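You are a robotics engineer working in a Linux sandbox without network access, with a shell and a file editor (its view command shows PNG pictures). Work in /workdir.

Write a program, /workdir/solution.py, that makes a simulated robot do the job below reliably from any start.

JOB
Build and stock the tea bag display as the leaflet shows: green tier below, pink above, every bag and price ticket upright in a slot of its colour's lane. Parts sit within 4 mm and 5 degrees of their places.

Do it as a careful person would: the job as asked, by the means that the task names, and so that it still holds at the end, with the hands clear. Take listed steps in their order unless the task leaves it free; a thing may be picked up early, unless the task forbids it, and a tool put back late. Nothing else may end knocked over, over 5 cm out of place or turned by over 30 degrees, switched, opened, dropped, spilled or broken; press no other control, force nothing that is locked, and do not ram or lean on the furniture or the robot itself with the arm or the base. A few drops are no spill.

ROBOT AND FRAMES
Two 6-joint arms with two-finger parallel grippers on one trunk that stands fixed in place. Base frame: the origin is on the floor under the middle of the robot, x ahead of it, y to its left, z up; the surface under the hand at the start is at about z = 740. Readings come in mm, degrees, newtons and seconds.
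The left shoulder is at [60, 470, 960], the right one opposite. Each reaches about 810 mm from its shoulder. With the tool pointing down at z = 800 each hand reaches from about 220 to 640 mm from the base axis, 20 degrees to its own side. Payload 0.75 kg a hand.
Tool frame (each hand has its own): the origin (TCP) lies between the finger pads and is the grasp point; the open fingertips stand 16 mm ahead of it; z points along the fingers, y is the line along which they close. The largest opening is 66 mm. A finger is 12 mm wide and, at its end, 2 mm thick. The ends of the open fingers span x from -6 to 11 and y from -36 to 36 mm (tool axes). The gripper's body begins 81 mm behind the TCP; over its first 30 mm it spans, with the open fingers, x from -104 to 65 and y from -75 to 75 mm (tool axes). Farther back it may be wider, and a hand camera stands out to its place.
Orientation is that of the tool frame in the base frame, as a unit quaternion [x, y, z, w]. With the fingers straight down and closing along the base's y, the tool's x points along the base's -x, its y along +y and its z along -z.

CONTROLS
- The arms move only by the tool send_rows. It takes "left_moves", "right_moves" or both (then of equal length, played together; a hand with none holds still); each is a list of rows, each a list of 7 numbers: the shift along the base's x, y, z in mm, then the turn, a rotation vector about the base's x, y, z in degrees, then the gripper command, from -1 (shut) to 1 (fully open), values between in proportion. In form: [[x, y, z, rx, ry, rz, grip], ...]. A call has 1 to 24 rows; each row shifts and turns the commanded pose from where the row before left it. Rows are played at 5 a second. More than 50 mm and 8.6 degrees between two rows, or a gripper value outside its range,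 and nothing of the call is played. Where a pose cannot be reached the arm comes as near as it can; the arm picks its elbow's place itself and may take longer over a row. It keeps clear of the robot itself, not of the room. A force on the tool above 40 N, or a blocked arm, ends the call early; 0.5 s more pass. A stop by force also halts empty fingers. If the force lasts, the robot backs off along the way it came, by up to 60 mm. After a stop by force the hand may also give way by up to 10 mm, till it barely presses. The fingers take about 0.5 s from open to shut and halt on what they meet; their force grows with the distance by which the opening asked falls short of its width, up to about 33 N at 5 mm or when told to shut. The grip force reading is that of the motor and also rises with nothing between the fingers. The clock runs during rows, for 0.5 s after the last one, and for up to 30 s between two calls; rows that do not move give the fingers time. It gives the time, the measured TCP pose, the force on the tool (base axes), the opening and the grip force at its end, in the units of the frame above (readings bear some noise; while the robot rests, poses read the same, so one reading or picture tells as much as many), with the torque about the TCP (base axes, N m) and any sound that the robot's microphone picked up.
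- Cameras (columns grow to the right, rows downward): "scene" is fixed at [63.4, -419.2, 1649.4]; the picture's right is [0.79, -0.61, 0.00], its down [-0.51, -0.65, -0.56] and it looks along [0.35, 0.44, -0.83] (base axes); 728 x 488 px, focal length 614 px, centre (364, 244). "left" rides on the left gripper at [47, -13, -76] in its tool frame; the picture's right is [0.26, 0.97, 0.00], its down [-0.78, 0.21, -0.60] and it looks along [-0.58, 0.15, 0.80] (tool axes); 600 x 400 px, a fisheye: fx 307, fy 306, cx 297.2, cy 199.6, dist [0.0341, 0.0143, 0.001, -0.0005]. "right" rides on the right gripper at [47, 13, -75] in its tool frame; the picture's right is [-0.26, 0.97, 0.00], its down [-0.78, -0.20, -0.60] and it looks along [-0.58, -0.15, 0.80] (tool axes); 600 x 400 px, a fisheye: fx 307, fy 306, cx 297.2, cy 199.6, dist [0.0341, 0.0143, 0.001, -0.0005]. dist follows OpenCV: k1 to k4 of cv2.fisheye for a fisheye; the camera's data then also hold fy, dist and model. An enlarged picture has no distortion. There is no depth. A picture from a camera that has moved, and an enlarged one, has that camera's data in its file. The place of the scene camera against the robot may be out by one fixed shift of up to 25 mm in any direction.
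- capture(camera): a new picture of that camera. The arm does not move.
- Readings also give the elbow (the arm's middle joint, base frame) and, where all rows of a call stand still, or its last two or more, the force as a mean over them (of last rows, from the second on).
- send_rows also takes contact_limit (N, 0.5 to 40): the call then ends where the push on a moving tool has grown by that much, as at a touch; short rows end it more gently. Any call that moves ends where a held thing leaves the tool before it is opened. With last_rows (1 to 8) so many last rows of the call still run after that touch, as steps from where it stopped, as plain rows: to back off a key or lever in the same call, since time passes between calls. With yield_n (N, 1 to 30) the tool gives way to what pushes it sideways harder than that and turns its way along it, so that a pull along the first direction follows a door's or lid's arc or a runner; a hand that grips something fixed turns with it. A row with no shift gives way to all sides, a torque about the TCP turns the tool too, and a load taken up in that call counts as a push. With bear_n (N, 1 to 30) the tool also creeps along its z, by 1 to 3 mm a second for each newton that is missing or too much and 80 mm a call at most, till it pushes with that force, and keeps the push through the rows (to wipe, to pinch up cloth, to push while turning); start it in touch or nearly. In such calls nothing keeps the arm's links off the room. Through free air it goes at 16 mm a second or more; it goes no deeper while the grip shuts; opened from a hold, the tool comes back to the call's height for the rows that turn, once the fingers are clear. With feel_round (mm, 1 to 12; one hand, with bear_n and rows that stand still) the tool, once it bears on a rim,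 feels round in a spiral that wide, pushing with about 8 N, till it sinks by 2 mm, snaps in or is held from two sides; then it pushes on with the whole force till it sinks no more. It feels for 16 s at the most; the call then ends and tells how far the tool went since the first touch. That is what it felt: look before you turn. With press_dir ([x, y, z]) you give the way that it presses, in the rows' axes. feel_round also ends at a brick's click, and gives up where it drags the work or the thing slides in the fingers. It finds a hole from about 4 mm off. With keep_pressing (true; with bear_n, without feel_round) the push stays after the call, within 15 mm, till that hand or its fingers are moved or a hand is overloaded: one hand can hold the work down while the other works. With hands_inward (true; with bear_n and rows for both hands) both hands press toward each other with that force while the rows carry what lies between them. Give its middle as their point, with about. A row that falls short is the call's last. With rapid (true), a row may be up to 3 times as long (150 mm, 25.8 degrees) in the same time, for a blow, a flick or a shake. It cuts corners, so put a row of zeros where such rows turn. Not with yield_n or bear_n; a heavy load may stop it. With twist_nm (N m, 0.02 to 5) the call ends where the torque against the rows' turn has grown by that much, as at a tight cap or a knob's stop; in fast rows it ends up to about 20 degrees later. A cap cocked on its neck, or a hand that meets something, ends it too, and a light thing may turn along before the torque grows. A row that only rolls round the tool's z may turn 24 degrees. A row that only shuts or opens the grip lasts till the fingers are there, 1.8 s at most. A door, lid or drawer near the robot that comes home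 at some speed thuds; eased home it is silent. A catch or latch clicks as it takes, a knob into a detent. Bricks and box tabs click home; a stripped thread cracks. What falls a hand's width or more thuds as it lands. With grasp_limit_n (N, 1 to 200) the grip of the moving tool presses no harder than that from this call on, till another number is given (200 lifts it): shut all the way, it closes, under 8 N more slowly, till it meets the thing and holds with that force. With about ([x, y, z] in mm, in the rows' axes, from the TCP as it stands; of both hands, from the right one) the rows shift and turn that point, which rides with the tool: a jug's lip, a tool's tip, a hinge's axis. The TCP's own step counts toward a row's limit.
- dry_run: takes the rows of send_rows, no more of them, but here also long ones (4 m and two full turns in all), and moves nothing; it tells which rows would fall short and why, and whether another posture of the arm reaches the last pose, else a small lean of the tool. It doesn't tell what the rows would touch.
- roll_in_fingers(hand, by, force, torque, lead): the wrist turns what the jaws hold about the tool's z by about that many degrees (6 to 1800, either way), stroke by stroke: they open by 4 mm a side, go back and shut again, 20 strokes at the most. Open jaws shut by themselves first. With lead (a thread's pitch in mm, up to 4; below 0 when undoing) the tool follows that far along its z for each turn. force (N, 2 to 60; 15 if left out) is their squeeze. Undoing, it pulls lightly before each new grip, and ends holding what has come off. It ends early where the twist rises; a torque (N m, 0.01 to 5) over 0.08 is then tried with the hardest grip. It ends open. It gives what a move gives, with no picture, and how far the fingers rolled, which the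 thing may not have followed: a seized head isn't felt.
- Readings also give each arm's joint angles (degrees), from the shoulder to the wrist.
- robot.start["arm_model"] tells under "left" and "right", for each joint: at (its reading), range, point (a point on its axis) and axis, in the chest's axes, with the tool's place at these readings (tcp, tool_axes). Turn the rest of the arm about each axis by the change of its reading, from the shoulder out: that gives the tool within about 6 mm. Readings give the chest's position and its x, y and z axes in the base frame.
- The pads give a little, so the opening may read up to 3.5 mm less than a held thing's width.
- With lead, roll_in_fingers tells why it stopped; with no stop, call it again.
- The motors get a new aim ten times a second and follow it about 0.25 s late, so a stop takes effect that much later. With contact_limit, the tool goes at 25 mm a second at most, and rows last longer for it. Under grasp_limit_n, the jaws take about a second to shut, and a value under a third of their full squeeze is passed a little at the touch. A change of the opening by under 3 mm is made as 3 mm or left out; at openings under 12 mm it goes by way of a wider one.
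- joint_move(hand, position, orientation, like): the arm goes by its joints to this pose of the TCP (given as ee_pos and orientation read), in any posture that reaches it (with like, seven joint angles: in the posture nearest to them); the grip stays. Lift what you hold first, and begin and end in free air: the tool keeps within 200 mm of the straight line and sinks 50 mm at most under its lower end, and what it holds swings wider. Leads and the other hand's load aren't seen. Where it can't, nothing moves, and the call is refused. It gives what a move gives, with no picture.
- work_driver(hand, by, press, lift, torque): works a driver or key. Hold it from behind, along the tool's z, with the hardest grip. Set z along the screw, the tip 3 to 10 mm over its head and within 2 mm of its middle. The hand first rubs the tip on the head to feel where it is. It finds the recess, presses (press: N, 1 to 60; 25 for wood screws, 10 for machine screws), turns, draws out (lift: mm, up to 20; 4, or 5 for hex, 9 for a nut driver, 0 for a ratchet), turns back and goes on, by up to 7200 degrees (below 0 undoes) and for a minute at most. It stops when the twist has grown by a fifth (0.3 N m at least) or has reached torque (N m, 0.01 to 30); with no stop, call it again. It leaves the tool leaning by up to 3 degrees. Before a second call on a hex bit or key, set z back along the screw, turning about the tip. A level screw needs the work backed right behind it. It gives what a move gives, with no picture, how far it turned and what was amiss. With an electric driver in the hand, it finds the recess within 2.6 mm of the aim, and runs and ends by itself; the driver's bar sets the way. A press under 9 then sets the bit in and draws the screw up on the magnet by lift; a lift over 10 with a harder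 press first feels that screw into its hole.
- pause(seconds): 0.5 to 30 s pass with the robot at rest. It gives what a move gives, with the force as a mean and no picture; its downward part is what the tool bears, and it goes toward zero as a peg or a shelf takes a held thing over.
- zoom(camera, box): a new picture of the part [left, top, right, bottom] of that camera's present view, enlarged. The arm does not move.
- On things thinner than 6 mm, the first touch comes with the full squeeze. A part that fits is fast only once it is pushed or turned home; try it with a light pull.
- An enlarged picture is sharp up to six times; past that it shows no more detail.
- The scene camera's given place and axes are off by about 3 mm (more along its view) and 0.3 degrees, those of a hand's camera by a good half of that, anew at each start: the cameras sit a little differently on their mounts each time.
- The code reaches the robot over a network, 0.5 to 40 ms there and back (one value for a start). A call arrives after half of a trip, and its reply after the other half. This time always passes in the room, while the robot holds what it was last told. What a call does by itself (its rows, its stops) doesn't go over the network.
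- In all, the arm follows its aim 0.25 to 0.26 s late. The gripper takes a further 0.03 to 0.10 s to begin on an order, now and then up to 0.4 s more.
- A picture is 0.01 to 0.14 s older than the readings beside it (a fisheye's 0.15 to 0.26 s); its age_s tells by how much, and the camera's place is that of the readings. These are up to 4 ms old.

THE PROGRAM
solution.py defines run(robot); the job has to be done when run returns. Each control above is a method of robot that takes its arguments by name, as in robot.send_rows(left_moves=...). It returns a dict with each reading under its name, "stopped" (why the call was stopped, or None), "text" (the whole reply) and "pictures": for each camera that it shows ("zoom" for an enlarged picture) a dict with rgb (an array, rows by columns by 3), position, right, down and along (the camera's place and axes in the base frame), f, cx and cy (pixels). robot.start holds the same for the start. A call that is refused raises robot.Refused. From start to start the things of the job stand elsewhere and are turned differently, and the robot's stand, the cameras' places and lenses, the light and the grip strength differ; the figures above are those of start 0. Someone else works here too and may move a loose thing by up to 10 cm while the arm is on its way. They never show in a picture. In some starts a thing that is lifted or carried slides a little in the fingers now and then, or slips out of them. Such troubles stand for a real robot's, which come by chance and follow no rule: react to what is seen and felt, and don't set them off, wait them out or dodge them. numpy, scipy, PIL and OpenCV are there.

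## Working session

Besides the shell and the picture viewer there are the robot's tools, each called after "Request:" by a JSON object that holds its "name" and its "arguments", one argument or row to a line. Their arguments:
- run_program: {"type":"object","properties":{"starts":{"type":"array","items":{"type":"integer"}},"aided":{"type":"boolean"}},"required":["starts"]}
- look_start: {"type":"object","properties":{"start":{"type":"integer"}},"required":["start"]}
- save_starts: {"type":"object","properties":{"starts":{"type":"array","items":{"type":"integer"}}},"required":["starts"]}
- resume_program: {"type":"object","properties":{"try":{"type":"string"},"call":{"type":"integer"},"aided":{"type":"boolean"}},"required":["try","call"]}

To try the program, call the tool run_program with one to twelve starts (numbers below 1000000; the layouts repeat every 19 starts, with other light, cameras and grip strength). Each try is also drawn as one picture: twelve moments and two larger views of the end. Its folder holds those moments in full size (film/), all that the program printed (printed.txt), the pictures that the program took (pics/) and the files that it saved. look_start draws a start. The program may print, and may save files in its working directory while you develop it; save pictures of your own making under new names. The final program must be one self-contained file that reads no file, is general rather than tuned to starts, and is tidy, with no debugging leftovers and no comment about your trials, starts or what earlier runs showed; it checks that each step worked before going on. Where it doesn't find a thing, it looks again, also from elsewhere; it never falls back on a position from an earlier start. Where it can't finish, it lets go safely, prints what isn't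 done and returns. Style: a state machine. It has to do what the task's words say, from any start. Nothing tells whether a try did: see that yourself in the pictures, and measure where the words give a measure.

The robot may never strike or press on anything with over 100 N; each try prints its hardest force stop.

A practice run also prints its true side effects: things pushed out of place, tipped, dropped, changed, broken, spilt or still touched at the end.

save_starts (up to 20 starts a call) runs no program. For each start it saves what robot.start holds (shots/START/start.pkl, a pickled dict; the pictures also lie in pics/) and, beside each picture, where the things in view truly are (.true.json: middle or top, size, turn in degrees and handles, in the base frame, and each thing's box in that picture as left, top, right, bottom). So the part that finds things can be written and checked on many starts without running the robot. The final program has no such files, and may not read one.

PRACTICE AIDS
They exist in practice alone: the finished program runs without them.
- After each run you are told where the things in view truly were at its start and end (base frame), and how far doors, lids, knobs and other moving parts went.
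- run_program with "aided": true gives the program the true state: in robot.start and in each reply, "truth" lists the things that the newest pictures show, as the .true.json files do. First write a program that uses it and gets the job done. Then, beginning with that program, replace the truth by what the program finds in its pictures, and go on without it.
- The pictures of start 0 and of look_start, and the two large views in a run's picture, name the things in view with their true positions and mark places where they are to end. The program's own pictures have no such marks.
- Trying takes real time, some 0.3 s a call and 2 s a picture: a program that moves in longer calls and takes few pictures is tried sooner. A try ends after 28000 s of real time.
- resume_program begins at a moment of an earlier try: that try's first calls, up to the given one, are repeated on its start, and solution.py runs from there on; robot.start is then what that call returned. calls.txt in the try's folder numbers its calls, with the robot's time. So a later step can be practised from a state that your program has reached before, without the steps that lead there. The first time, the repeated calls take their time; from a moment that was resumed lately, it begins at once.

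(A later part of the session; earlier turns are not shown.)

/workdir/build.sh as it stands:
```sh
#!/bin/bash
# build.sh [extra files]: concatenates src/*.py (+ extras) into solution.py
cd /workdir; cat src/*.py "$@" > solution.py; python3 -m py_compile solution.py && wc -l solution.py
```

```bash
cd /workdir && sed -n 260,510p src/g_job.py
```

```text
    def seated_pose(self, above=0.0, twist=0.0):
        """The tool's pose that holds the part so far above its seat."""
        task = self.task
        place = task.seat.world() @ pose((*task.part.kind.nudges[task.jams], above), spin("z", twist)) @ task.turns[1]
        return place @ inverse(task.part.pose)

    def hover_pose(self):
        """The tool's pose that holds the part clear above its seat, as high as the arm reaches."""
        arm, depth = self.task.arm, self.task.seat.depth
        poses = [self.seated_pose(depth + hover) for hover in self.HOVERS]
        return next((p for p in poses if arm.link.slack(arm.joints_for(p)) > 0.9), poses[-1])

    def approach(self):
        arm, part = self.task.arm, self.task.part
        if not np.isfinite(self.task.cost):
            raise Trouble(f"the {part} or its place is out of reach")
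        arm.set_opening(part.opening)
        self.travel(arm, self.grasp_pose(part.kind.rise))
        self.table.look(arm)
        if not self.table.recheck(part, just_set=False):
            holder = part.parent
            self.table.lose(holder if holder and not agrees(self.table.tally(holder.family()), 0.4) else part)
            raise Trouble(f"the {part} is not where it was")
        if part.seat is self.task.seat and part.seat.holds_well():
            part.checked = True
            return self.choose
        return self.grasp

    def grasp(self):
        arm, part = self.task.arm, self.task.part
        kind = part.kind
        arm.settle(self.grasp_pose(kind.rise), within=2.5)
        if part.opening < kind.opening:
            self.straddle()
        else:
            arm.settle(self.grasp_pose(), within=1.5)
        arm.shut(kind.squeeze)
        if not arm.holds(part):
            if part.parent is not None:
                self.table.assume_seated(part, part.seat)
            raise Trouble(f"the fingers missed the {part}")
        ideal = self.task.grip.in_part(kind, arm)
        off = inverse(ideal) @ inverse(self.grasp_pose() @ inverse(ideal)) @ arm.tool()
        slip = np.r_[off[:3, 3], rotvec(off[:3, :3])] * (1, 0, 1, 0, 1, 0)
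        held = ideal @ pose(slip[:3], from_rotvec(slip[3:]))
        askew = abs(rotvec(part.pose[:3, :3])[0]) > 8
        self.belief.put(part, inverse(held), arm.hand, (0.2, 0.5, 0.5, 0.5, 0.3, 0.3), ideal[:3, 3])
        if askew:
            self.table.doubt_grip(part)
        part.sit_on(None)
        arm.load = part
        self.inspected.discard(self.step)
        return self.check_grip if kind is TIER else self.lift

    def straddle(self):
        """With little room to open, the fingers go over the part's top edge and then draw it upright."""
        part = self.task.part
        top = UP * part.hull.high[2]
        edge = apply(part.world(), top) - apply(part.stance(), top)
        for above, aside in ((19, 1), (9, 1), (6, 0)):
            self.task.arm.settle(shifted(self.grasp_pose(above), edge * aside), within=0.9)

    def check_grip(self):
        """A tier stands loose, so it may have been moved at the last moment."""
        arm, part = self.task.arm, self.task.part
        self.table.look(arm)
        if self.table.has_moved(part):
            arm.load = None
            self.table.lose(part)
            raise Trouble(f"the {part} is not in the fingers as it should be")
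        return self.lift

    def lift(self):
        arm, part = self.task.arm, self.task.part
        arm.move(shifted(arm.tool(), UP * part.kind.rise), 10)
        self.table.look(arm)
        return self.choose if self.task is self.waiting else self.carry

    def carry(self):
        self.travel(self.task.arm, self.hover_pose())
        return self.align

    def offset(self):
        """Where the foot of the held part is, from its seat."""
        return self.task.part.place() - self.task.seat.world()[:3, 3]

    def align(self):
        arm, part, seat = self.task.arm, self.task.part, self.task.seat
        for _ in range(3):
            self.table.look(arm)
            if seat.holder is not None:
                self.confirm(seat.holder.root())
            off = norm(self.offset()[:2])
            arm.settle(self.seated_pose(seat.depth + 5), part.pose[:3, 3], part.kind.aim if seat.depth else 3)
            if off < 4:
                break
        return self.insert

    def confirm(self, holder):
        if self.table.has_moved(holder):
            self.table.lose(holder)
            self.table.find(holder)
            self.task.setbacks += 1
            raise Trouble(f"the {holder} is not where it was")

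    def insert(self):
        arm, part, seat = self.task.arm, self.task.part, self.task.seat
        floor = -part.kind.press
        for _ in range(4):
            before = self.offset()[2]
            aim = max(before - 12, floor)
            arm.move(self.seated_pose(aim, part.kind.twist * (aim == floor)), 5, free=False)
            if aim == floor or before - self.offset()[2] < 3:
                break
        if part.kind is TIER and seat.depth:
            self.table.doubt_grip(part)
            self.table.look(arm)
        feet = [(0, side * part.hull.high[1] * 0.9, 0) for side in (1, -1)]
        if apply(inverse(seat.world()) @ part.world(), feet)[:, 2].max() > (0.62 * seat.depth or 12):
            return self.unjam
        if floor > 0:
            arm.settle(self.seated_pose(max(floor, self.offset()[2] - 3)), part.pose[:3, 3], part.kind.aim)
        return self.release

    def unjam(self):
        task = self.task
        task.arm.move(self.hover_pose())
        if task.jams + 1 == len(task.part.kind.nudges):
            raise Trouble(f"the {task.part} does not go in")
        task.jams += 1
        self.table.doubt_grip(task.part)
        self.belief.loosen(task.seat.holder or self.table.green, ON_TABLE)
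        return self.align

    def release(self):
        arm, part, seat = self.task.arm, self.task.part, self.task.seat
        aside = np.clip(self.offset() * (1, 1, 0), -3, 3) * (part.kind is BAG)
        arm.load = None
        part.sit_on(seat)
        spread = ON_TABLE * 3 if seat.holder is None else np.multiply(part.kind.play, 0.5)
        self.belief.put(part, shifted(seat.place, aside), seat.holder, spread)
        arm.set_opening(seat.opening)
        arm.move(shifted(arm.tool(), UP * part.kind.rise), 12)
        return self.verify

    def verify(self):
        arm, part, seat = self.task.arm, self.task.part, self.task.seat
        self.table.look(arm)
        if self.table.recheck(part):
            self.judge(seat)
        else:
            self.table.lose(part)
        return self.choose

    def judge(self, seat):
        part = seat.part
        part.checked = seat.holds_well() or part.redone >= 6
        part.redone += not part.checked

    def inspect(self, colour, x):
        """Looks over a stocked tier with both hands; what is out of place gets set again."""
        tier = getattr(self.table, colour)
        for arm in sorted(self.arms, key=lambda arm: arm not in self.away):
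            goals = [tier.world() @ pose((x, arm.outward * y, 180 - TIER.grip_height)) @ Grip(tilt, True, 0).in_part(TIER, arm)
                     for y in (30, 70, 110) for tilt in (28, 36, 44)]
            for seat in tier.seats if self.viewpoint(arm, goals) else ():
                if seat.filled() and self.table.tally([seat.part])[1] >= 18:
                    if self.table.recheck(seat.part):
                        self.judge(seat)
                    elif not agrees(self.table.tally([seat.part]), 0.25, 0):
                        self.table.lose(seat.part)
        return self.choose

    # ------------------------------------------------------------ states: trouble, and the end

    def recover(self):
        """Finds out what the hands still hold, and goes on from there."""
        reply, task, self.second_leg = self.robot.pause(seconds=1), self.task, None
        for arm in self.arms:
            arm.take(reply)
            if arm.load is not None and not arm.holds(arm.load):
                self.table.lose(arm.load)
                arm.load = None
        if self.waiting and self.waiting.arm.load is None:
            self.waiting = None
        if task is None:
            return self.choose
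        self.task = task if task.arm.load else None
        if task.arm.load is None:
            task.arm.set_opening(task.part.opening)
        self.back_off(task.arm)
        if self.task is None or task is self.waiting:
            return self.choose
        task.setbacks, task.jams = task.setbacks + 1 + (task.jams > 0), 0
        if task.setbacks > 1 and task.origin is not None:
            return self.turn_back
        return self.carry if task.seat.holder is None or task.seat.holder.found else self.give_up

    def turn_back(self):
        """Returns the part to where it came from, to look things over and grip it anew."""
        task = self.task
        self.failures.append(replace(task))
        task.seat, task.origin, task.turns = task.origin, None, task.turns[:1] * 2
        self.inspected.clear()
        return self.carry

    def give_up(self):
        """Sets down what the hands hold, and takes them away."""
        self.given_up = True
        for task in (self.task, self.waiting):
            if task is not None and task.arm.load is not None:
                self.set_down(task.arm)
        return self.finish

    def set_down(self, arm):
        part = arm.load
        outline, things = apply(part.world(), hull_points(part)), self.table.things(part.family())
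        down = TABLE_Z + 1 - outline[:, 2].min()
        shifts = [np.array([x, y, down]) for x in range(-400, 401, 20) for y in range(-500, 501, 20)]
        for shift in sorted(shifts, key=norm):
            goal, points = shifted(arm.tool(), shift), outline + shift + UP * 15
            if (abs(points[:, 0].mean() - self.front.place[0, 3] - 100) < 110
                    and arm.line(shifted(goal, UP * 30), goal) is not None
                    and distances(things, np.vstack([points, apply(goal, hand_points(66))])).min() > 10):
                self.travel(arm, shifted(goal, UP * 30))
                arm.move(goal, 5, free=False)
                break
        arm.load = None
        arm.set_opening(part.kind.opening)
        self.table.lose(part)
        self.back_off(arm)

    def finish(self):
        for arm in list(self.away):
            self.rest(arm)

    def report(self):
        names = ("green tier's bags", "posts", "pink tier on the posts", "pink tier's bags", "price tickets")
        counts = [(name, sum(seat.filled() and seat.holds_well() for seat in seats), len(seats))
                  for name, seats in zip(names, self.stages())]
        undone = [f"{name} ({done} of {count} in place)" for name, done, count in counts if done < count]
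        print("Not done: " + "; ".join(undone) if undone else "The display is built and stocked.")


def run(robot):
    job = Job(robot)
    job.run(job.survey)
```

```bash
cd /workdir && ./build.sh dbg.py && cp -r src old/src_ctx8 && cat dbg.py | head -80
```

```text
2051 solution.py

# ---- dev instrumentation
import pickle,traceback,time,os,collections
np.set_printoptions(suppress=True,linewidth=220,precision=1)
LOG=open('log.txt','w'); DUMP=dict(looks=[],moves=[]); CUR={'n':0}
def say(*a): print(*a,file=LOG,flush=True)
def six(a): return np.r_[a[:3,3],rotvec(a[:3,:3])]
def draw(tb,name):
    view=tb.view; im=np.clip(view.image*min(200/view.light,1.6),0,255).astype(np.uint8)
    for t in tb.targets(view):
        e=Edges(view,t,tb.belief.solids())
        if not len(e.points): continue
        e.search(1.5)
        for p,w,d in zip(e.predicted(),e.weight,e.misses()):
            c=(0,255,0) if w and abs(d)<max(1.5,.6*e.scale) else (255,255,0) if w else (0,255,255)
            cv2.circle(im,tuple(np.rint(p*16).astype(int)),12,c,-1,cv2.LINE_AA,4)
    cv2.putText(im,name,(4,14),0,.5,(255,255,255)); cv2.imwrite(f'L{name.split()[0]}.jpg',im[...,::-1],[1,88])
_look=Table.look
def look(s,arm,*a,**k):
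    job=CUR['job']; before={b:b.world() for b in s.belief.bodies}; t0=time.process_time(); snap=s.belief.snapshot(); names=[str(b) if isinstance(b,Thing) else b.name for b in s.belief.bodies]
    _look(s,arm,*a,**k); r=collections.defaultdict(lambda:np.zeros(2,int),s.tallies); n=len(DUMP['looks']); tk=job.task
    idx=lambda sn:([(st,None if p is None else s.belief.bodies.index(p)) for st,p in sn[0]],sn[1].astype(np.float32))
    DUMP['looks'].append(dict(call=CUR['n'],side=arm.side,state=CUR['state'],joints=[x.joints for x in job.arms],before=idx(snap),after=idx(s.belief.snapshot()),names=names,found=[b.found for b in s.belief.bodies],mount=arm.mount,gains=arm.gains,opening=arm.opening,part=tk and s.belief.bodies.index(tk.part)))
    txt=f'   look {n} c{CUR["n"]} {time.process_time()-t0:.1f}s hand {gap(before[arm.hand],arm.hand.world())} all {sum(r.values(),np.zeros(2,int))}'
    bad=[f'{t}{v}' for t,v in r.items() if v[1]>=12 and v[0]<.6*v[1]]
    if tk and CUR['state'] not in('survey',):
        p=tk.part; top=(0,0,p.kind.grip_height)
        txt+=f' part {r[p]} '+(f'inhand {six(inverse(pose(top))@tk.grip.in_part(p.kind,arm)@p.pose@pose(top))} sd {s.belief.doubt(p,arm.hand,p.place())}' if arm.load else f'seat {six(inverse(p.seat.world()@pose(top))@p.world()@pose(top)) if p.seat else six(p.world())}')
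    say(txt,'BAD '+' '.join(bad) if bad else ''); draw(s,f'{n:03d} {CUR["state"]} {tk.part if tk else ""}')
    return r
Table.look=look
_loc=Table.locate
def loc(s,h):
    r=_loc(s,h)
    if r: say('   located',h,six(h.pose)[[0,1,5]],[f'{t.colour} {s.tally([t])}' for t in h.family()]); draw(s,f'{len(DUMP["looks"])-1:03d} located')
    return r
Table.locate=loc
_follow=Arm.follow
def follow(s,st,*a,**k):
    q0=s.joints; r=_follow(s,st,*a,**k); goal=s.link.forward(st[-1][-1]); f=CUR['r'][s.side+'_ft_force']
    DUMP['moves'].append(dict(side=s.side,q0=q0,goal=st[-1][-1],q=s.joints,cmd=s.nominal.solve(s.command),sides=s.sides.copy(),free=k.get('free',a[1] if len(a)>1 else True),ok=r,load=s.load and s.load.name,f=f,path=np.vstack(st)))
    say(f'   move c{CUR["n"]} {s.side[0]} by {gap(s.link.forward(q0),goal)[:3]} off {gap(goal,s.pose)} f {np.array(f)} o {s.opening}',s.stopped or '')
    return r
Arm.follow=follow
class Spy:
    def __init__(s,r): s._r=r; s.start=r.start; s.Refused=r.Refused
    def __getattr__(s,k):
        def call(**a):
            r=getattr(s._r,k)(**a); CUR['n']+=1
            if 'stopped' in r and 'left_ee_pos' in r:
                CUR['r']=r; extra=[l for l in r['text'].split('\n') if not l.startswith(('left','right','chest','time'))]
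                if extra or r['stopped']: say('   REPLY',k,extra,r['stopped'])
            if r.get('truth'): DUMP.setdefault('truth',[]).append((CUR['n'],r['truth']))
            return r
        return call
def traced(name):
    f=getattr(Job,name)
    def g(s,*a,**k):
        CUR['state']=name
        if name in('approach','carry','align','recover','inspect','verify','search'): snap(s,name)
        if name=='approach':
            k_=s.task; say(f'TASK {k_.arm.side} {k_.part} from {k_.part.place()} to {k_.seat.world()[:3,3]} {k_.grip} cost {k_.cost:.1f} t={CUR["r"]["time_s"]}')
        elif name not in('choose',): say(' ',name,f'c{CUR["n"]}')
        try: r=f(s,*a,**k)
        except Exception as e: say('!'+repr(e)[:300]); raise
        if name=='grasp': say('   opening',s.task.arm.opening,CUR['r'][s.task.arm.side+'_grip_force'])
        return r
    g.__name__=name; setattr(Job,name,g)
for n_ in 'survey choose approach grasp check_grip turn_back lift carry align insert release verify finish recover unjam inspect search give_up'.split():
    if hasattr(Job,n_): traced(n_)
_judge=Job.judge
def judge(s,seat):
    _judge(s,seat); p=seat.part; e=seat.errors()
    if not p.checked or p.kind is TICKET or e[0]>2.7: say(f'   judge {p} {six(inverse(seat.world())@p.world())} {s.table.tally([p])} err {e[0]:.1f} {e[1]:.1f}','' if p.checked else 'REDO')
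Job.judge=judge
import sys,types,io,zlib,base64
def module():
    m=types.ModuleType(__name__); m.__dict__.update(globals()); sys.modules[__name__]=m
class Pk(pickle.Pickler):
    def persistent_id(s,o):
```

Request:
{"name": "run_program", "arguments": {
  "starts": [124,125,126,127,128,129,130,131,132,133,134,135]
}}

```text
start 124: the program ran to its end; ended at 1354 s after 702 calls; force stops 0; side effects: none; picture: runs/028_start124/film.png
truly, at the start (base frame, mm): green rack tier middle [584.0, -42.0, 761.0], turned -87.0 degrees; pink rack tier middle [424.0, -50.0, 761.0], turned -90.0 degrees; yellow-tagged tea bag middle [384.0, 187.0, 799.0], turned -87.0 degrees; red-tagged tea bag middle [430.0, 189.0, 799.0], turned -87.0 degrees; blue-tagged tea bag middle [475.0, 192.0, 799.0], turned -87.0 degrees; blue-tagged tea bag middle [521.0, 194.0, 799.0], turned -87.0 degrees; yellow-tagged tea bag middle [567.0, 196.0, 799.0], turned -87.0 degrees; red-tagged tea bag middle [613.0, 198.0, 799.0], turned -87.0 degrees; red-tagged tea bag middle [376.0, -308.0, 799.0], turned -89.0 degrees; blue-tagged tea bag middle [422.0, -307.0, 799.0], turned -89.0 degrees; yellow-tagged tea bag middle [468.0, -306.0, 799.0], turned -89.0 degrees; red-tagged tea bag middle [514.0, -305.0, 799.0], turned -89.0 degrees; yellow-tagged tea bag middle [560.0, -303.0, 799.0], turned -89.0 degrees; blue-tagged tea bag middle [606.0, -302.0, 799.0], turned -89.0 degrees; rack post middle [547.0, -413.0, 815.0], turned -114.0 degrees; rack post middle [591.0, -433.0, 815.0], turned -114.0 degrees
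truly, at the end (base frame, mm): green rack tier middle [426.0, -37.0, 761.0], turned -90.0 degrees; pink rack tier middle [426.0, -38.0, 900.0], turned -90.0 degrees; blue-tagged tea bag middle [401.0, -118.0, 816.0], turned -90.0 degrees; blue-tagged tea bag middle [451.0, -120.0, 816.0], turned -90.0 degrees; yellow-tagged tea bag middle [402.0, -38.0, 816.0], turned -90.0 degrees; yellow-tagged tea bag middle [452.0, -36.0, 816.0], turned -90.0 degrees; yellow-tagged tea bag middle [452.0, -37.0, 954.0], turned -90.0 degrees; blue-tagged tea bag middle [452.0, -120.0, 954.0], turned -89.0 degrees; rack post middle [377.0, -182.0, 829.0], turned 29.0 degrees; rack post middle [477.0, -182.0, 829.0], turned 10.0 degrees; red price ticket middle [572.0, 365.0, 769.0], turned -128.0 degrees; yellow price ticket middle [509.0, 275.0, 741.0], turned -117.0 degrees; ticket block middle [573.0, 365.0, 749.0], turned -128.0 degrees; slotted stand middle [498.0, 193.0, 753.0], turned -87.0 degrees; leaflet middle [741.0, -37.0, 890.0], turned -89.0 degrees
Setback: the left arm was stopped: stopped in row 8 (left hand): the held thing left the tool; the commanded pose is now the measured one
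Setback: the right arm cannot reach
Setback: the right arm cannot reach
Setback: the yellow price ticket does not go in
Setback: the yellow price ticket does not go in
Setback: the left arm cannot reach
Setback: the left arm cannot reach
Setback: the left arm cannot reach
Setback: the left arm cannot reach
Setback: the left arm cannot reach
Setback: the left arm cannot reach
Setback: the left arm cannot reach
Setback: the left arm cannot reach
Setback: the left arm was stopped: stopped in row 22 (left hand): the held thing left the tool; the commanded pose is now the measured one
Not done: price tickets (1 of 3 in place)

start 125: the program ran to its end; ended at 1114 s after 544 calls; force stops 0; side effects: none; picture: runs/028_start125/film.png
truly, at the start (base frame, mm): green rack tier middle [535.0, 40.0, 761.0], turned -85.0 degrees; pink rack tier middle [360.0, 28.0, 761.0], turned -94.0 degrees; yellow-tagged tea bag middle [328.0, 301.0, 799.0], turned -92.0 degrees; red-tagged tea bag middle [373.0, 299.0, 799.0], turned -92.0 degrees; blue-tagged tea bag middle [419.0, 297.0, 799.0], turned -92.0 degrees; blue-tagged tea bag middle [465.0, 295.0, 799.0], turned -92.0 degrees; yellow-tagged tea bag middle [511.0, 293.0, 799.0], turned -92.0 degrees; red-tagged tea bag middle [557.0, 292.0, 799.0], turned -92.0 degrees; red-tagged tea bag middle [298.0, -208.0, 799.0], turned -91.0 degrees; blue-tagged tea bag middle [344.0, -209.0, 799.0], turned -91.0 degrees; yellow-tagged tea bag middle [390.0, -210.0, 799.0], turned -91.0 degrees; red-tagged tea bag middle [436.0, -211.0, 799.0], turned -91.0 degrees; yellow-tagged tea bag middle [482.0, -212.0, 799.0], turned -91.0 degrees; blue-tagged tea bag middle [528.0, -213.0, 799.0], turned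 -91.0 degrees; rack post middle [494.0, -314.0, 815.0], turned -95.0 degrees; rack post middle [542.0, -318.0, 815.0], turned -95.0 degrees
truly, at the end (base frame, mm): green rack tier middle [358.0, 14.0, 761.0], turned -90.0 degrees; pink rack tier middle [358.0, 13.0, 900.0], turned -90.0 degrees; yellow-tagged tea bag middle [332.0, 14.0, 954.0], turned -89.0 degrees; red-tagged tea bag middle [384.0, 96.0, 954.0], turned -90.0 degrees; blue-tagged tea bag middle [333.0, -69.0, 816.0], turned -90.0 degrees; blue-tagged tea bag middle [383.0, -70.0, 816.0], turned -90.0 degrees; yellow-tagged tea bag middle [383.0, 12.0, 954.0], turned -91.0 degrees; red-tagged tea bag middle [335.0, 95.0, 954.0], turned -90.0 degrees; red-tagged tea bag middle [335.0, 96.0, 816.0], turned -91.0 degrees; blue-tagged tea bag middle [383.0, -69.0, 954.0], turned -91.0 degrees; yellow-tagged tea bag middle [383.0, 14.0, 816.0], turned -90.0 degrees; red-tagged tea bag middle [383.0, 97.0, 816.0], turned -90.0 degrees; yellow-tagged tea bag middle [334.0, 14.0, 816.0], turned -91.0 degrees; blue-tagged tea bag middle [333.0, -70.0, 954.0], turned -90.0 degrees; rack post middle [308.0, 159.0, 829.0], turned 90.0 degrees; rack post middle [407.0, -131.0, 829.0], turned 29.0 degrees
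The display is built and stocked.

start 126: the program ran to its end; ended at 1116 s after 565 calls; force stops 0; side effects: none; picture: runs/028_start126/film.png
truly, at the start (base frame, mm): green rack tier middle [535.0, -50.0, 761.0], turned -90.0 degrees; pink rack tier middle [370.0, -50.0, 761.0], turned -90.0 degrees; yellow-tagged tea bag middle [310.0, 178.0, 799.0], turned -82.0 degrees; red-tagged tea bag middle [356.0, 185.0, 799.0], turned -82.0 degrees; blue-tagged tea bag middle [401.0, 191.0, 799.0], turned -82.0 degrees; blue-tagged tea bag middle [447.0, 198.0, 799.0], turned -82.0 degrees; yellow-tagged tea bag middle [492.0, 205.0, 799.0], turned -82.0 degrees; red-tagged tea bag middle [538.0, 211.0, 799.0], turned -82.0 degrees; red-tagged tea bag middle [312.0, -277.0, 799.0], turned -93.0 degrees; blue-tagged tea bag middle [358.0, -280.0, 799.0], turned -93.0 degrees; yellow-tagged tea bag middle [404.0, -283.0, 799.0], turned -93.0 degrees; red-tagged tea bag middle [450.0, -285.0, 799.0], turned -93.0 degrees; yellow-tagged tea bag middle [496.0, -288.0, 799.0], turned -93.0 degrees; blue-tagged tea bag middle [542.0, -291.0, 799.0], turned -93.0 degrees; rack post middle [372.0, -445.0, 815.0], turned -50.0 degrees; rack post middle [409.0, -414.0, 815.0], turned -50.0 degrees
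truly, at the end (base frame, mm): green rack tier middle [367.0, -46.0, 761.0], turned -89.0 degrees; pink rack tier middle [367.0, -46.0, 900.0], turned -89.0 degrees; yellow-tagged tea bag middle [342.0, -45.0, 816.0], turned -89.0 degrees; red-tagged tea bag middle [342.0, 36.0, 954.0], turned -90.0 degrees; blue-tagged tea bag middle [344.0, -129.0, 816.0], turned -89.0 degrees; blue-tagged tea bag middle [395.0, -128.0, 816.0], turned -89.0 degrees; yellow-tagged tea bag middle [394.0, -47.0, 816.0], turned -89.0 degrees; red-tagged tea bag middle [392.0, 37.0, 954.0], turned -89.0 degrees; red-tagged tea bag middle [342.0, 37.0, 816.0], turned -89.0 degrees; blue-tagged tea bag middle [392.0, -127.0, 954.0], turned -90.0 degrees; yellow-tagged tea bag middle [393.0, -45.0, 954.0], turned -89.0 degrees; red-tagged tea bag middle [391.0, 37.0, 816.0], turned -89.0 degrees; yellow-tagged tea bag middle [343.0, -45.0, 954.0], turned -89.0 degrees; blue-tagged tea bag middle [344.0, -127.0, 954.0], turned -89.0 degrees; rack post middle [319.0, -192.0, 829.0], turned -11.0 degrees; rack post middle [316.0, 98.0, 829.0], turned -150.0 degrees
The display is built and stocked.

start 127: the program ran to its end; ended at 1136 s after 573 calls; force stops 1, the hardest at 40 N; side effects: none; picture: runs/028_start127/film.png
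truly, at the start (base frame, mm): green rack tier middle [547.0, 12.0, 761.0], turned -87.0 degrees; pink rack tier middle [374.0, 0.0, 761.0], turned -88.0 degrees; yellow-tagged tea bag middle [340.0, 247.0, 799.0], turned -87.0 degrees; red-tagged tea bag middle [386.0, 250.0, 799.0], turned -87.0 degrees; blue-tagged tea bag middle [432.0, 253.0, 799.0], turned -87.0 degrees; blue-tagged tea bag middle [478.0, 255.0, 799.0], turned -87.0 degrees; yellow-tagged tea bag middle [524.0, 258.0, 799.0], turned -87.0 degrees; red-tagged tea bag middle [570.0, 260.0, 799.0], turned -87.0 degrees; red-tagged tea bag middle [345.0, -252.0, 799.0], turned -84.0 degrees; blue-tagged tea bag middle [391.0, -247.0, 799.0], turned -84.0 degrees; yellow-tagged tea bag middle [437.0, -242.0, 799.0], turned -84.0 degrees; red-tagged tea bag middle [483.0, -237.0, 799.0], turned -84.0 degrees; yellow-tagged tea bag middle [528.0, -232.0, 799.0], turned -84.0 degrees; blue-tagged tea bag middle [574.0, -227.0, 799.0], turned -84.0 degrees; rack post middle [428.0, -372.0, 815.0], turned -119.0 degrees; rack post middle [470.0, -396.0, 815.0], turned -119.0 degrees
truly, at the end (base frame, mm): green rack tier middle [370.0, 6.0, 761.0], turned -89.0 degrees; pink rack tier middle [371.0, 6.0, 900.0], turned -89.0 degrees; red-tagged tea bag middle [345.0, 89.0, 954.0], turned -89.0 degrees; blue-tagged tea bag middle [346.0, -78.0, 816.0], turned -89.0 degrees; blue-tagged tea bag middle [396.0, -78.0, 816.0], turned -89.0 degrees; yellow-tagged tea bag middle [346.0, 6.0, 954.0], turned -89.0 degrees; red-tagged tea bag middle [395.0, 89.0, 954.0], turned -89.0 degrees; red-tagged tea bag middle [395.0, 90.0, 816.0], turned -89.0 degrees; blue-tagged tea bag middle [346.0, -76.0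, 954.0], turned -89.0 degrees; yellow-tagged tea bag middle [396.0, 6.0, 816.0], turned -89.0 degrees; red-tagged tea bag middle [345.0, 87.0, 816.0], turned -90.0 degrees; yellow-tagged tea bag middle [396.0, 6.0, 954.0], turned -89.0 degrees; blue-tagged tea bag middle [397.0, -77.0, 954.0], turned -89.0 degrees; rack post middle [322.0, -140.0, 829.0], turned -89.0 degrees; rack post middle [319.0, 150.0, 829.0], turned 171.0 degrees; rack post middle [423.0, -139.0, 829.0], turned -68.0 degrees
Setback: the pink tier is not where it was
Setback: the left arm was stopped: stopped in row 1 (left hand): the force on the tool passed its limit at 40 N (the readings are from after the stop); the commanded pose is now the measured one
The display is built and stocked.

start 128: the program ran to its end; ended at 1151 s after 581 calls; force stops 0; side effects: none; picture: runs/028_start128/film.png
truly, at the start (base frame, mm): green rack tier middle [574.0, 63.0, 761.0], turned -90.0 degrees; pink rack tier middle [413.0, 53.0, 761.0], turned -85.0 degrees; yellow-tagged tea bag middle [345.0, 295.0, 799.0], turned -90.0 degrees; red-tagged tea bag middle [391.0, 295.0, 799.0], turned -90.0 degrees; blue-tagged tea bag middle [437.0, 295.0, 799.0], turned -90.0 degrees; blue-tagged tea bag middle [483.0, 295.0, 799.0], turned -90.0 degrees; yellow-tagged tea bag middle [529.0, 295.0, 799.0], turned -90.0 degrees; red-tagged tea bag middle [575.0, 295.0, 799.0], turned -90.0 degrees; red-tagged tea bag middle [353.0, -199.0, 799.0], turned -90.0 degrees; blue-tagged tea bag middle [399.0, -199.0, 799.0], turned -90.0 degrees; yellow-tagged tea bag middle [445.0, -199.0, 799.0], turned -90.0 degrees; red-tagged tea bag middle [491.0, -198.0, 799.0], turned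 -90.0 degrees; yellow-tagged tea bag middle [537.0, -198.0, 799.0], turned -90.0 degrees; blue-tagged tea bag middle [583.0, -198.0, 799.0], turned -90.0 degrees; rack post middle [627.0, -313.0, 815.0], turned -122.0 degrees; rack post middle [668.0, -339.0, 815.0], turned -122.0 degrees
truly, at the end (base frame, mm): green rack tier middle [411.0, 21.0, 761.0], turned -91.0 degrees; pink rack tier middle [411.0, 20.0, 900.0], turned -91.0 degrees; yellow-tagged tea bag middle [388.0, 20.0, 954.0], turned -91.0 degrees; red-tagged tea bag middle [388.0, 103.0, 954.0], turned -92.0 degrees; blue-tagged tea bag middle [386.0, -63.0, 816.0], turned -91.0 degrees; blue-tagged tea bag middle [434.0, -64.0, 816.0], turned -91.0 degrees; yellow-tagged tea bag middle [438.0, 21.0, 954.0], turned -91.0 degrees; red-tagged tea bag middle [438.0, 103.0, 954.0], turned -91.0 degrees; red-tagged tea bag middle [389.0, 105.0, 816.0], turned -91.0 degrees; blue-tagged tea bag middle [435.0, -62.0, 954.0], turned -91.0 degrees; yellow-tagged tea bag middle [388.0, 23.0, 816.0], turned -91.0 degrees; red-tagged tea bag middle [438.0, 103.0, 816.0], turned -91.0 degrees; yellow-tagged tea bag middle [438.0, 21.0, 816.0], turned -91.0 degrees; blue-tagged tea bag middle [385.0, -62.0, 954.0], turned -92.0 degrees; rack post middle [458.0, -125.0, 829.0], turned 139.0 degrees; rack post middle [364.0, 166.0, 829.0], turned -40.0 degrees
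The display is built and stocked.

start 129: the program ran to its end; ended at 1210 s after 613 calls; force stops 0; side effects: none; picture: runs/028_start129/film.png
truly, at the start (base frame, mm): green rack tier middle [522.0, -110.0, 761.0], turned -91.0 degrees; pink rack tier middle [360.0, -104.0, 761.0], turned -87.0 degrees; yellow-tagged tea bag middle [348.0, 122.0, 799.0], turned -89.0 degrees; red-tagged tea bag middle [394.0, 123.0, 799.0], turned -89.0 degrees; blue-tagged tea bag middle [440.0, 124.0, 799.0], turned -89.0 degrees; blue-tagged tea bag middle [486.0, 124.0, 799.0], turned -89.0 degrees; yellow-tagged tea bag middle [532.0, 125.0, 799.0], turned -89.0 degrees; red-tagged tea bag middle [578.0, 125.0, 799.0], turned -89.0 degrees; red-tagged tea bag middle [316.0, -340.0, 799.0], turned -94.0 degrees; blue-tagged tea bag middle [361.0, -343.0, 799.0], turned -94.0 degrees; yellow-tagged tea bag middle [407.0, -346.0, 799.0], turned -94.0 degrees; red-tagged tea bag middle [453.0, -349.0, 799.0], turned -94.0 degrees; yellow-tagged tea bag middle [499.0, -353.0, 799.0], turned -94.0 degrees; blue-tagged tea bag middle [545.0, -356.0, 799.0], turned -94.0 degrees; rack post middle [543.0, -486.0, 815.0], turned -74.0 degrees; rack post middle [589.0, -472.0, 815.0], turned -74.0 degrees
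truly, at the end (base frame, mm): green rack tier middle [359.0, -95.0, 761.0], turned -89.0 degrees; pink rack tier middle [359.0, -95.0, 900.0], turned -89.0 degrees; yellow-tagged tea bag middle [334.0, -96.0, 954.0], turned -89.0 degrees; red-tagged tea bag middle [334.0, -12.0, 816.0], turned -89.0 degrees; blue-tagged tea bag middle [336.0, -176.0, 954.0], turned -89.0 degrees; blue-tagged tea bag middle [336.0, -179.0, 816.0], turned -89.0 degrees; yellow-tagged tea bag middle [336.0, -95.0, 816.0], turned -89.0 degrees; red-tagged tea bag middle [383.0, -12.0, 954.0], turned -89.0 degrees; red-tagged tea bag middle [382.0, -11.0, 816.0], turned -89.0 degrees; blue-tagged tea bag middle [386.0, -176.0, 954.0], turned -89.0 degrees; yellow-tagged tea bag middle [386.0, -94.0, 954.0], turned -89.0 degrees; red-tagged tea bag middle [334.0, -12.0, 954.0], turned -89.0 degrees; yellow-tagged tea bag middle [385.0, -94.0, 816.0], turned -89.0 degrees; blue-tagged tea bag middle [385.0, -178.0, 816.0], turned -89.0 degrees; rack post middle [312.0, -241.0, 829.0], turned 30.0 degrees; rack post middle [407.0, 50.0, 829.0], turned 51.0 degrees
The display is built and stocked.

start 130: the program ran to its end; ended at 1071 s after 542 calls; force stops 0; side effects: none; picture: runs/028_start130/film.png
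truly, at the start (base frame, mm): green rack tier middle [535.0, 3.0, 761.0], turned -91.0 degrees; pink rack tier middle [372.0, 0.0, 761.0], turned -86.0 degrees; yellow-tagged tea bag middle [365.0, 239.0, 799.0], turned -91.0 degrees; red-tagged tea bag middle [411.0, 237.0, 799.0], turned -91.0 degrees; blue-tagged tea bag middle [457.0, 236.0, 799.0], turned -91.0 degrees; blue-tagged tea bag middle [503.0, 235.0, 799.0], turned -91.0 degrees; yellow-tagged tea bag middle [549.0, 234.0, 799.0], turned -91.0 degrees; red-tagged tea bag middle [595.0, 233.0, 799.0], turned -91.0 degrees; red-tagged tea bag middle [328.0, -257.0, 799.0], turned -85.0 degrees; blue-tagged tea bag middle [374.0, -253.0, 799.0], turned -85.0 degrees; yellow-tagged tea bag middle [420.0, -249.0, 799.0], turned -85.0 degrees; red-tagged tea bag middle [466.0, -245.0, 799.0], turned -85.0 degrees; yellow-tagged tea bag middle [512.0, -241.0, 799.0], turned -85.0 degrees; blue-tagged tea bag middle [557.0, -237.0, 799.0], turned -85.0 degrees; rack post middle [498.0, -384.0, 815.0], turned -58.0 degrees; rack post middle [539.0, -358.0, 815.0], turned -58.0 degrees
truly, at the end (base frame, mm): green rack tier middle [369.0, -1.0, 761.0], turned -90.0 degrees; pink rack tier middle [369.0, -1.0, 900.0], turned -90.0 degrees; yellow-tagged tea bag middle [344.0, -1.0, 816.0], turned -90.0 degrees; red-tagged tea bag middle [344.0, 82.0, 954.0], turned -91.0 degrees; blue-tagged tea bag middle [344.0, -85.0, 816.0], turned -90.0 degrees; blue-tagged tea bag middle [394.0, -85.0, 816.0], turned -90.0 degrees; yellow-tagged tea bag middle [345.0, -1.0, 954.0], turned -90.0 degrees; red-tagged tea bag middle [395.0, 82.0, 954.0], turned -90.0 degrees; red-tagged tea bag middle [394.0,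 80.0, 816.0], turned -90.0 degrees; blue-tagged tea bag middle [344.0, -83.0, 954.0], turned -90.0 degrees; yellow-tagged tea bag middle [394.0, -1.0, 816.0], turned -90.0 degrees; yellow-tagged tea bag middle [396.0, -1.0, 954.0], turned -90.0 degrees; blue-tagged tea bag middle [394.0, -84.0, 954.0], turned -90.0 degrees; rack post middle [419.0, -146.0, 829.0], turned 30.0 degrees; rack post middle [319.0, -147.0, 829.0], turned 32.0 degrees; rack post middle [320.0, 144.0, 829.0], turned -89.0 degrees
The display is built and stocked.

start 131: the program ran to its end; ended at 1227 s after 612 calls; force stops 0; side effects: none; picture: runs/028_start131/film.png
truly, at the start (base frame, mm): green rack tier middle [535.0, 100.0, 761.0], turned -90.0 degrees; pink rack tier middle [349.0, 103.0, 761.0], turned -91.0 degrees; yellow-tagged tea bag middle [347.0, 347.0, 799.0], turned -88.0 degrees; red-tagged tea bag middle [393.0, 349.0, 799.0], turned -88.0 degrees; blue-tagged tea bag middle [439.0, 350.0, 799.0], turned -88.0 degrees; blue-tagged tea bag middle [485.0, 351.0, 799.0], turned -88.0 degrees; yellow-tagged tea bag middle [531.0, 352.0, 799.0], turned -88.0 degrees; red-tagged tea bag middle [577.0, 354.0, 799.0], turned -88.0 degrees; red-tagged tea bag middle [359.0, -125.0, 799.0], turned -91.0 degrees; blue-tagged tea bag middle [405.0, -126.0, 799.0], turned -91.0 degrees; yellow-tagged tea bag middle [451.0, -126.0, 799.0], turned -91.0 degrees; red-tagged tea bag middle [497.0, -126.0, 799.0], turned -91.0 degrees; yellow-tagged tea bag middle [543.0, -127.0, 799.0], turned -91.0 degrees; blue-tagged tea bag middle [589.0, -127.0, 799.0], turned -91.0 degrees; rack post middle [382.0, -219.0, 815.0], turned -116.0 degrees;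 rack post middle [425.0, -240.0, 815.0], turned -116.0 degrees
truly, at the end (base frame, mm): green rack tier middle [346.0, 94.0, 761.0], turned -90.0 degrees; pink rack tier middle [347.0, 94.0, 900.0], turned -90.0 degrees; yellow-tagged tea bag middle [372.0, 93.0, 954.0], turned -90.0 degrees; red-tagged tea bag middle [371.0, 175.0, 954.0], turned -90.0 degrees; blue-tagged tea bag middle [322.0, 12.0, 816.0], turned -90.0 degrees; blue-tagged tea bag middle [321.0, 10.0, 954.0], turned -90.0 degrees; yellow-tagged tea bag middle [323.0, 93.0, 954.0], turned -90.0 degrees; red-tagged tea bag middle [371.0, 177.0, 816.0], turned -90.0 degrees; red-tagged tea bag middle [322.0, 177.0, 954.0], turned -90.0 degrees; blue-tagged tea bag middle [372.0, 12.0, 816.0], turned -90.0 degrees; yellow-tagged tea bag middle [321.0, 97.0, 816.0], turned -90.0 degrees; red-tagged tea bag middle [322.0, 176.0, 816.0], turned -90.0 degrees; blue-tagged tea bag middle [372.0, 9.0, 954.0], turned -90.0 degrees; rack post middle [296.0, 239.0, 829.0], turned 30.0 degrees; rack post middle [396.0, -51.0, 829.0], turned 130.0 degrees; rack post middle [397.0, 239.0, 829.0], turned 150.0 degrees
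Setback: the green tier is not where it was
The display is built and stocked.

start 132: the program ran to its end; ended at 1089 s after 539 calls; force stops 0; side effects: none; picture: runs/028_start132/film.png
truly, at the start (base frame, mm): green rack tier middle [539.0, -73.0, 761.0], turned -97.0 degrees; pink rack tier middle [357.0, -78.0, 761.0], turned -90.0 degrees; yellow-tagged tea bag middle [332.0, 208.0, 799.0], turned -88.0 degrees; red-tagged tea bag middle [378.0, 210.0, 799.0], turned -88.0 degrees; blue-tagged tea bag middle [424.0, 211.0, 799.0], turned -88.0 degrees; blue-tagged tea bag middle [470.0, 212.0, 799.0], turned -88.0 degrees; yellow-tagged tea bag middle [516.0, 214.0, 799.0], turned -88.0 degrees; red-tagged tea bag middle [562.0, 215.0, 799.0], turned -88.0 degrees; red-tagged tea bag middle [338.0, -313.0, 799.0], turned -89.0 degrees; blue-tagged tea bag middle [384.0, -312.0, 799.0], turned -89.0 degrees; yellow-tagged tea bag middle [430.0, -311.0, 799.0], turned -89.0 degrees; red-tagged tea bag middle [476.0, -310.0, 799.0], turned -89.0 degrees; yellow-tagged tea bag middle [522.0, -308.0, 799.0], turned -89.0 degrees; blue-tagged tea bag middle [568.0, -307.0, 799.0], turned -89.0 degrees; rack post middle [520.0, -438.0, 815.0], turned -115.0 degrees; rack post middle [564.0, -458.0, 815.0], turned -115.0 degrees
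truly, at the end (base frame, mm): green rack tier middle [361.0, -5.0, 761.0], turned -90.0 degrees; pink rack tier middle [361.0, -5.0, 900.0], turned -90.0 degrees; yellow-tagged tea bag middle [338.0, -6.0, 816.0], turned -89.0 degrees; red-tagged tea bag middle [387.0, 77.0, 954.0], turned -90.0 degrees; blue-tagged tea bag middle [338.0, -90.0, 816.0], turned -90.0 degrees; blue-tagged tea bag middle [387.0, -90.0, 816.0], turned -90.0 degrees; red-tagged tea bag middle [335.0, 78.0, 954.0], turned -90.0 degrees; blue-tagged tea bag middle [336.0, -86.0, 954.0], turned -90.0 degrees; yellow-tagged tea bag middle [336.0, -4.0, 954.0], turned -89.0 degrees; red-tagged tea bag middle [386.0, 79.0, 816.0], turned -90.0 degrees; yellow-tagged tea bag middle [387.0, -4.0, 954.0], turned -90.0 degrees; blue-tagged tea bag middle [387.0, -87.0, 954.0], turned -89.0 degrees; rack post middle [311.0, 140.0, 829.0], turned 91.0 degrees; rack post middle [413.0, -150.0, 829.0], turned 30.0 degrees; rack post middle [313.0, -151.0, 829.0], turned -69.0 degrees; red price ticket middle [302.0, 78.0, 930.0], turned -89.0 degrees
The display is built and stocked.

start 133: the program ran to its end; ended at 1145 s after 575 calls; force stops 0; side effects: none; picture: runs/028_start133/film.png
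truly, at the start (base frame, mm): green rack tier middle [539.0, 53.0, 761.0], turned -88.0 degrees; pink rack tier middle [365.0, 39.0, 761.0], turned -91.0 degrees; yellow-tagged tea bag middle [355.0, 312.0, 799.0], turned -90.0 degrees; red-tagged tea bag middle [401.0, 312.0, 799.0], turned -90.0 degrees; blue-tagged tea bag middle [447.0, 312.0, 799.0], turned -90.0 degrees; blue-tagged tea bag middle [493.0, 312.0, 799.0], turned -90.0 degrees; yellow-tagged tea bag middle [539.0, 312.0, 799.0], turned -90.0 degrees; red-tagged tea bag middle [585.0, 312.0, 799.0], turned -90.0 degrees; red-tagged tea bag middle [310.0, -192.0, 799.0], turned -91.0 degrees; blue-tagged tea bag middle [356.0, -193.0, 799.0], turned -91.0 degrees; yellow-tagged tea bag middle [402.0, -193.0, 799.0], turned -91.0 degrees; red-tagged tea bag middle [448.0, -194.0, 799.0], turned -91.0 degrees; yellow-tagged tea bag middle [494.0, -195.0, 799.0], turned -91.0 degrees; blue-tagged tea bag middle [540.0, -195.0, 799.0], turned -91.0 degrees; rack post middle [378.0, -319.0, 815.0], turned -58.0 degrees; rack post middle [418.0, -294.0, 815.0], turned -58.0 degrees
truly, at the end (base frame, mm): green rack tier middle [365.0, 29.0, 761.0], turned -90.0 degrees; pink rack tier middle [366.0, 28.0, 900.0], turned -91.0 degrees; yellow-tagged tea bag middle [340.0, 28.0, 954.0], turned -91.0 degrees; red-tagged tea bag middle [391.0, 110.0, 954.0], turned -91.0 degrees; blue-tagged tea bag middle [341.0, -54.0, 816.0], turned -90.0 degrees; blue-tagged tea bag middle [389.0, -56.0, 816.0], turned -90.0 degrees; yellow-tagged tea bag middle [390.0, 28.0, 954.0], turned -91.0 degrees; red-tagged tea bag middle [341.0, 110.0, 954.0], turned -91.0 degrees; red-tagged tea bag middle [393.0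, 113.0, 816.0], turned -90.0 degrees; blue-tagged tea bag middle [391.0, -53.0, 954.0], turned -90.0 degrees; yellow-tagged tea bag middle [341.0, 29.0, 816.0], turned -90.0 degrees; red-tagged tea bag middle [342.0, 112.0, 816.0], turned -90.0 degrees; yellow-tagged tea bag middle [391.0, 28.0, 816.0], turned -90.0 degrees; blue-tagged tea bag middle [340.0, -54.0, 954.0], turned -90.0 degrees; rack post middle [415.0, -116.0, 829.0], turned 40.0 degrees; rack post middle [317.0, 175.0, 829.0], turned 100.0 degrees
The display is built and stocked.

start 134: the program ran to its end; ended at 1068 s after 528 calls; force stops 0; side effects: none; picture: runs/028_start134/film.png
truly, at the start (base frame, mm): green rack tier middle [531.0, -35.0, 761.0], turned -85.0 degrees; pink rack tier middle [352.0, -31.0, 761.0], turned -90.0 degrees; yellow-tagged tea bag middle [325.0, 200.0, 799.0], turned -86.0 degrees; red-tagged tea bag middle [371.0, 204.0, 799.0], turned -86.0 degrees; blue-tagged tea bag middle [417.0, 207.0, 799.0], turned -86.0 degrees; blue-tagged tea bag middle [463.0, 211.0, 799.0], turned -86.0 degrees; yellow-tagged tea bag middle [509.0, 214.0, 799.0], turned -86.0 degrees; red-tagged tea bag middle [555.0, 218.0, 799.0], turned -86.0 degrees; red-tagged tea bag middle [348.0, -289.0, 799.0], turned -89.0 degrees; blue-tagged tea bag middle [394.0, -288.0, 799.0], turned -89.0 degrees; yellow-tagged tea bag middle [440.0, -287.0, 799.0], turned -89.0 degrees; red-tagged tea bag middle [486.0, -286.0, 799.0], turned -89.0 degrees; yellow-tagged tea bag middle [532.0, -285.0, 799.0], turned -89.0 degrees; blue-tagged tea bag middle [578.0, -284.0, 799.0], turned -89.0 degrees; rack post middle [564.0, -415.0, 815.0], turned -99.0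 degrees; rack post middle [612.0, -422.0, 815.0], turned -99.0 degrees
truly, at the end (base frame, mm): green rack tier middle [352.0, -18.0, 761.0], turned -89.0 degrees; pink rack tier middle [352.0, -19.0, 900.0], turned -89.0 degrees; yellow-tagged tea bag middle [327.0, -20.0, 816.0], turned -89.0 degrees; red-tagged tea bag middle [376.0, 65.0, 954.0], turned -89.0 degrees; blue-tagged tea bag middle [329.0, -102.0, 816.0], turned -89.0 degrees; blue-tagged tea bag middle [378.0, -102.0, 816.0], turned -89.0 degrees; yellow-tagged tea bag middle [378.0, -18.0, 816.0], turned -89.0 degrees; red-tagged tea bag middle [326.0, 63.0, 954.0], turned -89.0 degrees; red-tagged tea bag middle [327.0, 64.0, 816.0], turned -89.0 degrees; blue-tagged tea bag middle [328.0, -101.0, 954.0], turned -89.0 degrees; yellow-tagged tea bag middle [327.0, -18.0, 954.0], turned -89.0 degrees; red-tagged tea bag middle [376.0, 65.0, 816.0], turned -89.0 degrees; yellow-tagged tea bag middle [377.0, -17.0, 954.0], turned -89.0 degrees; blue-tagged tea bag middle [378.0, -100.0, 954.0], turned -89.0 degrees; rack post middle [304.0, -164.0, 829.0], turned -149.0 degrees; rack post middle [405.0, -163.0, 829.0], turned 12.0 degrees
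The display is built and stocked.

start 135: the program ran to its end; ended at 1109 s after 564 calls; force stops 0; side effects: none; picture: runs/028_start135/film.png
truly, at the start (base frame, mm): green rack tier middle [538.0, -13.0, 761.0], turned -87.0 degrees; pink rack tier middle [362.0, -2.0, 761.0], turned -86.0 degrees; yellow-tagged tea bag middle [333.0, 260.0, 799.0], turned -93.0 degrees; red-tagged tea bag middle [379.0, 257.0, 799.0], turned -93.0 degrees; blue-tagged tea bag middle [425.0, 255.0, 799.0], turned -93.0 degrees; blue-tagged tea bag middle [471.0, 253.0, 799.0], turned -93.0 degrees; yellow-tagged tea bag middle [517.0, 251.0, 799.0], turned -93.0 degrees; red-tagged tea bag middle [563.0, 249.0, 799.0], turned -93.0 degrees; red-tagged tea bag middle [361.0, -252.0, 799.0], turned -88.0 degrees; blue-tagged tea bag middle [407.0, -251.0, 799.0], turned -88.0 degrees; yellow-tagged tea bag middle [453.0, -249.0, 799.0], turned -88.0 degrees; red-tagged tea bag middle [499.0, -248.0, 799.0], turned -88.0 degrees; yellow-tagged tea bag middle [545.0, -246.0, 799.0], turned -88.0 degrees; blue-tagged tea bag middle [591.0, -245.0, 799.0], turned -88.0 degrees; rack post middle [441.0, -345.0, 815.0], turned -89.0 degrees; rack post middle [489.0, -345.0, 815.0], turned -89.0 degrees
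truly, at the end (base frame, mm): green rack tier middle [362.0, -3.0, 761.0], turned -91.0 degrees; pink rack tier middle [362.0, -3.0, 900.0], turned -91.0 degrees; yellow-tagged tea bag middle [387.0, -5.0, 816.0], turned -91.0 degrees; red-tagged tea bag middle [389.0, 78.0, 954.0], turned -91.0 degrees; blue-tagged tea bag middle [337.0, -86.0, 816.0], turned -91.0 degrees; blue-tagged tea bag middle [386.0, -87.0, 816.0], turned -91.0 degrees; yellow-tagged tea bag middle [338.0, -2.0, 954.0], turned -91.0 degrees; red-tagged tea bag middle [339.0, 80.0, 954.0], turned -91.0 degrees; red-tagged tea bag middle [388.0, 81.0, 816.0], turned -91.0 degrees; blue-tagged tea bag middle [336.0, -85.0, 954.0], turned -91.0 degrees; red-tagged tea bag middle [339.0, 80.0, 816.0], turned -91.0 degrees; yellow-tagged tea bag middle [388.0, -2.0, 954.0], turned -91.0 degrees; blue-tagged tea bag middle [387.0, -86.0, 954.0], turned -91.0 degrees; rack post middle [314.0, 143.0, 829.0], turned 94.0 degrees; rack post middle [410.0, -149.0, 829.0], turned 9.0 degrees; rack post middle [310.0, -147.0, 829.0], turned -49.0 degrees
Setback: the green tier is not where it was
The display is built and stocked.
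```

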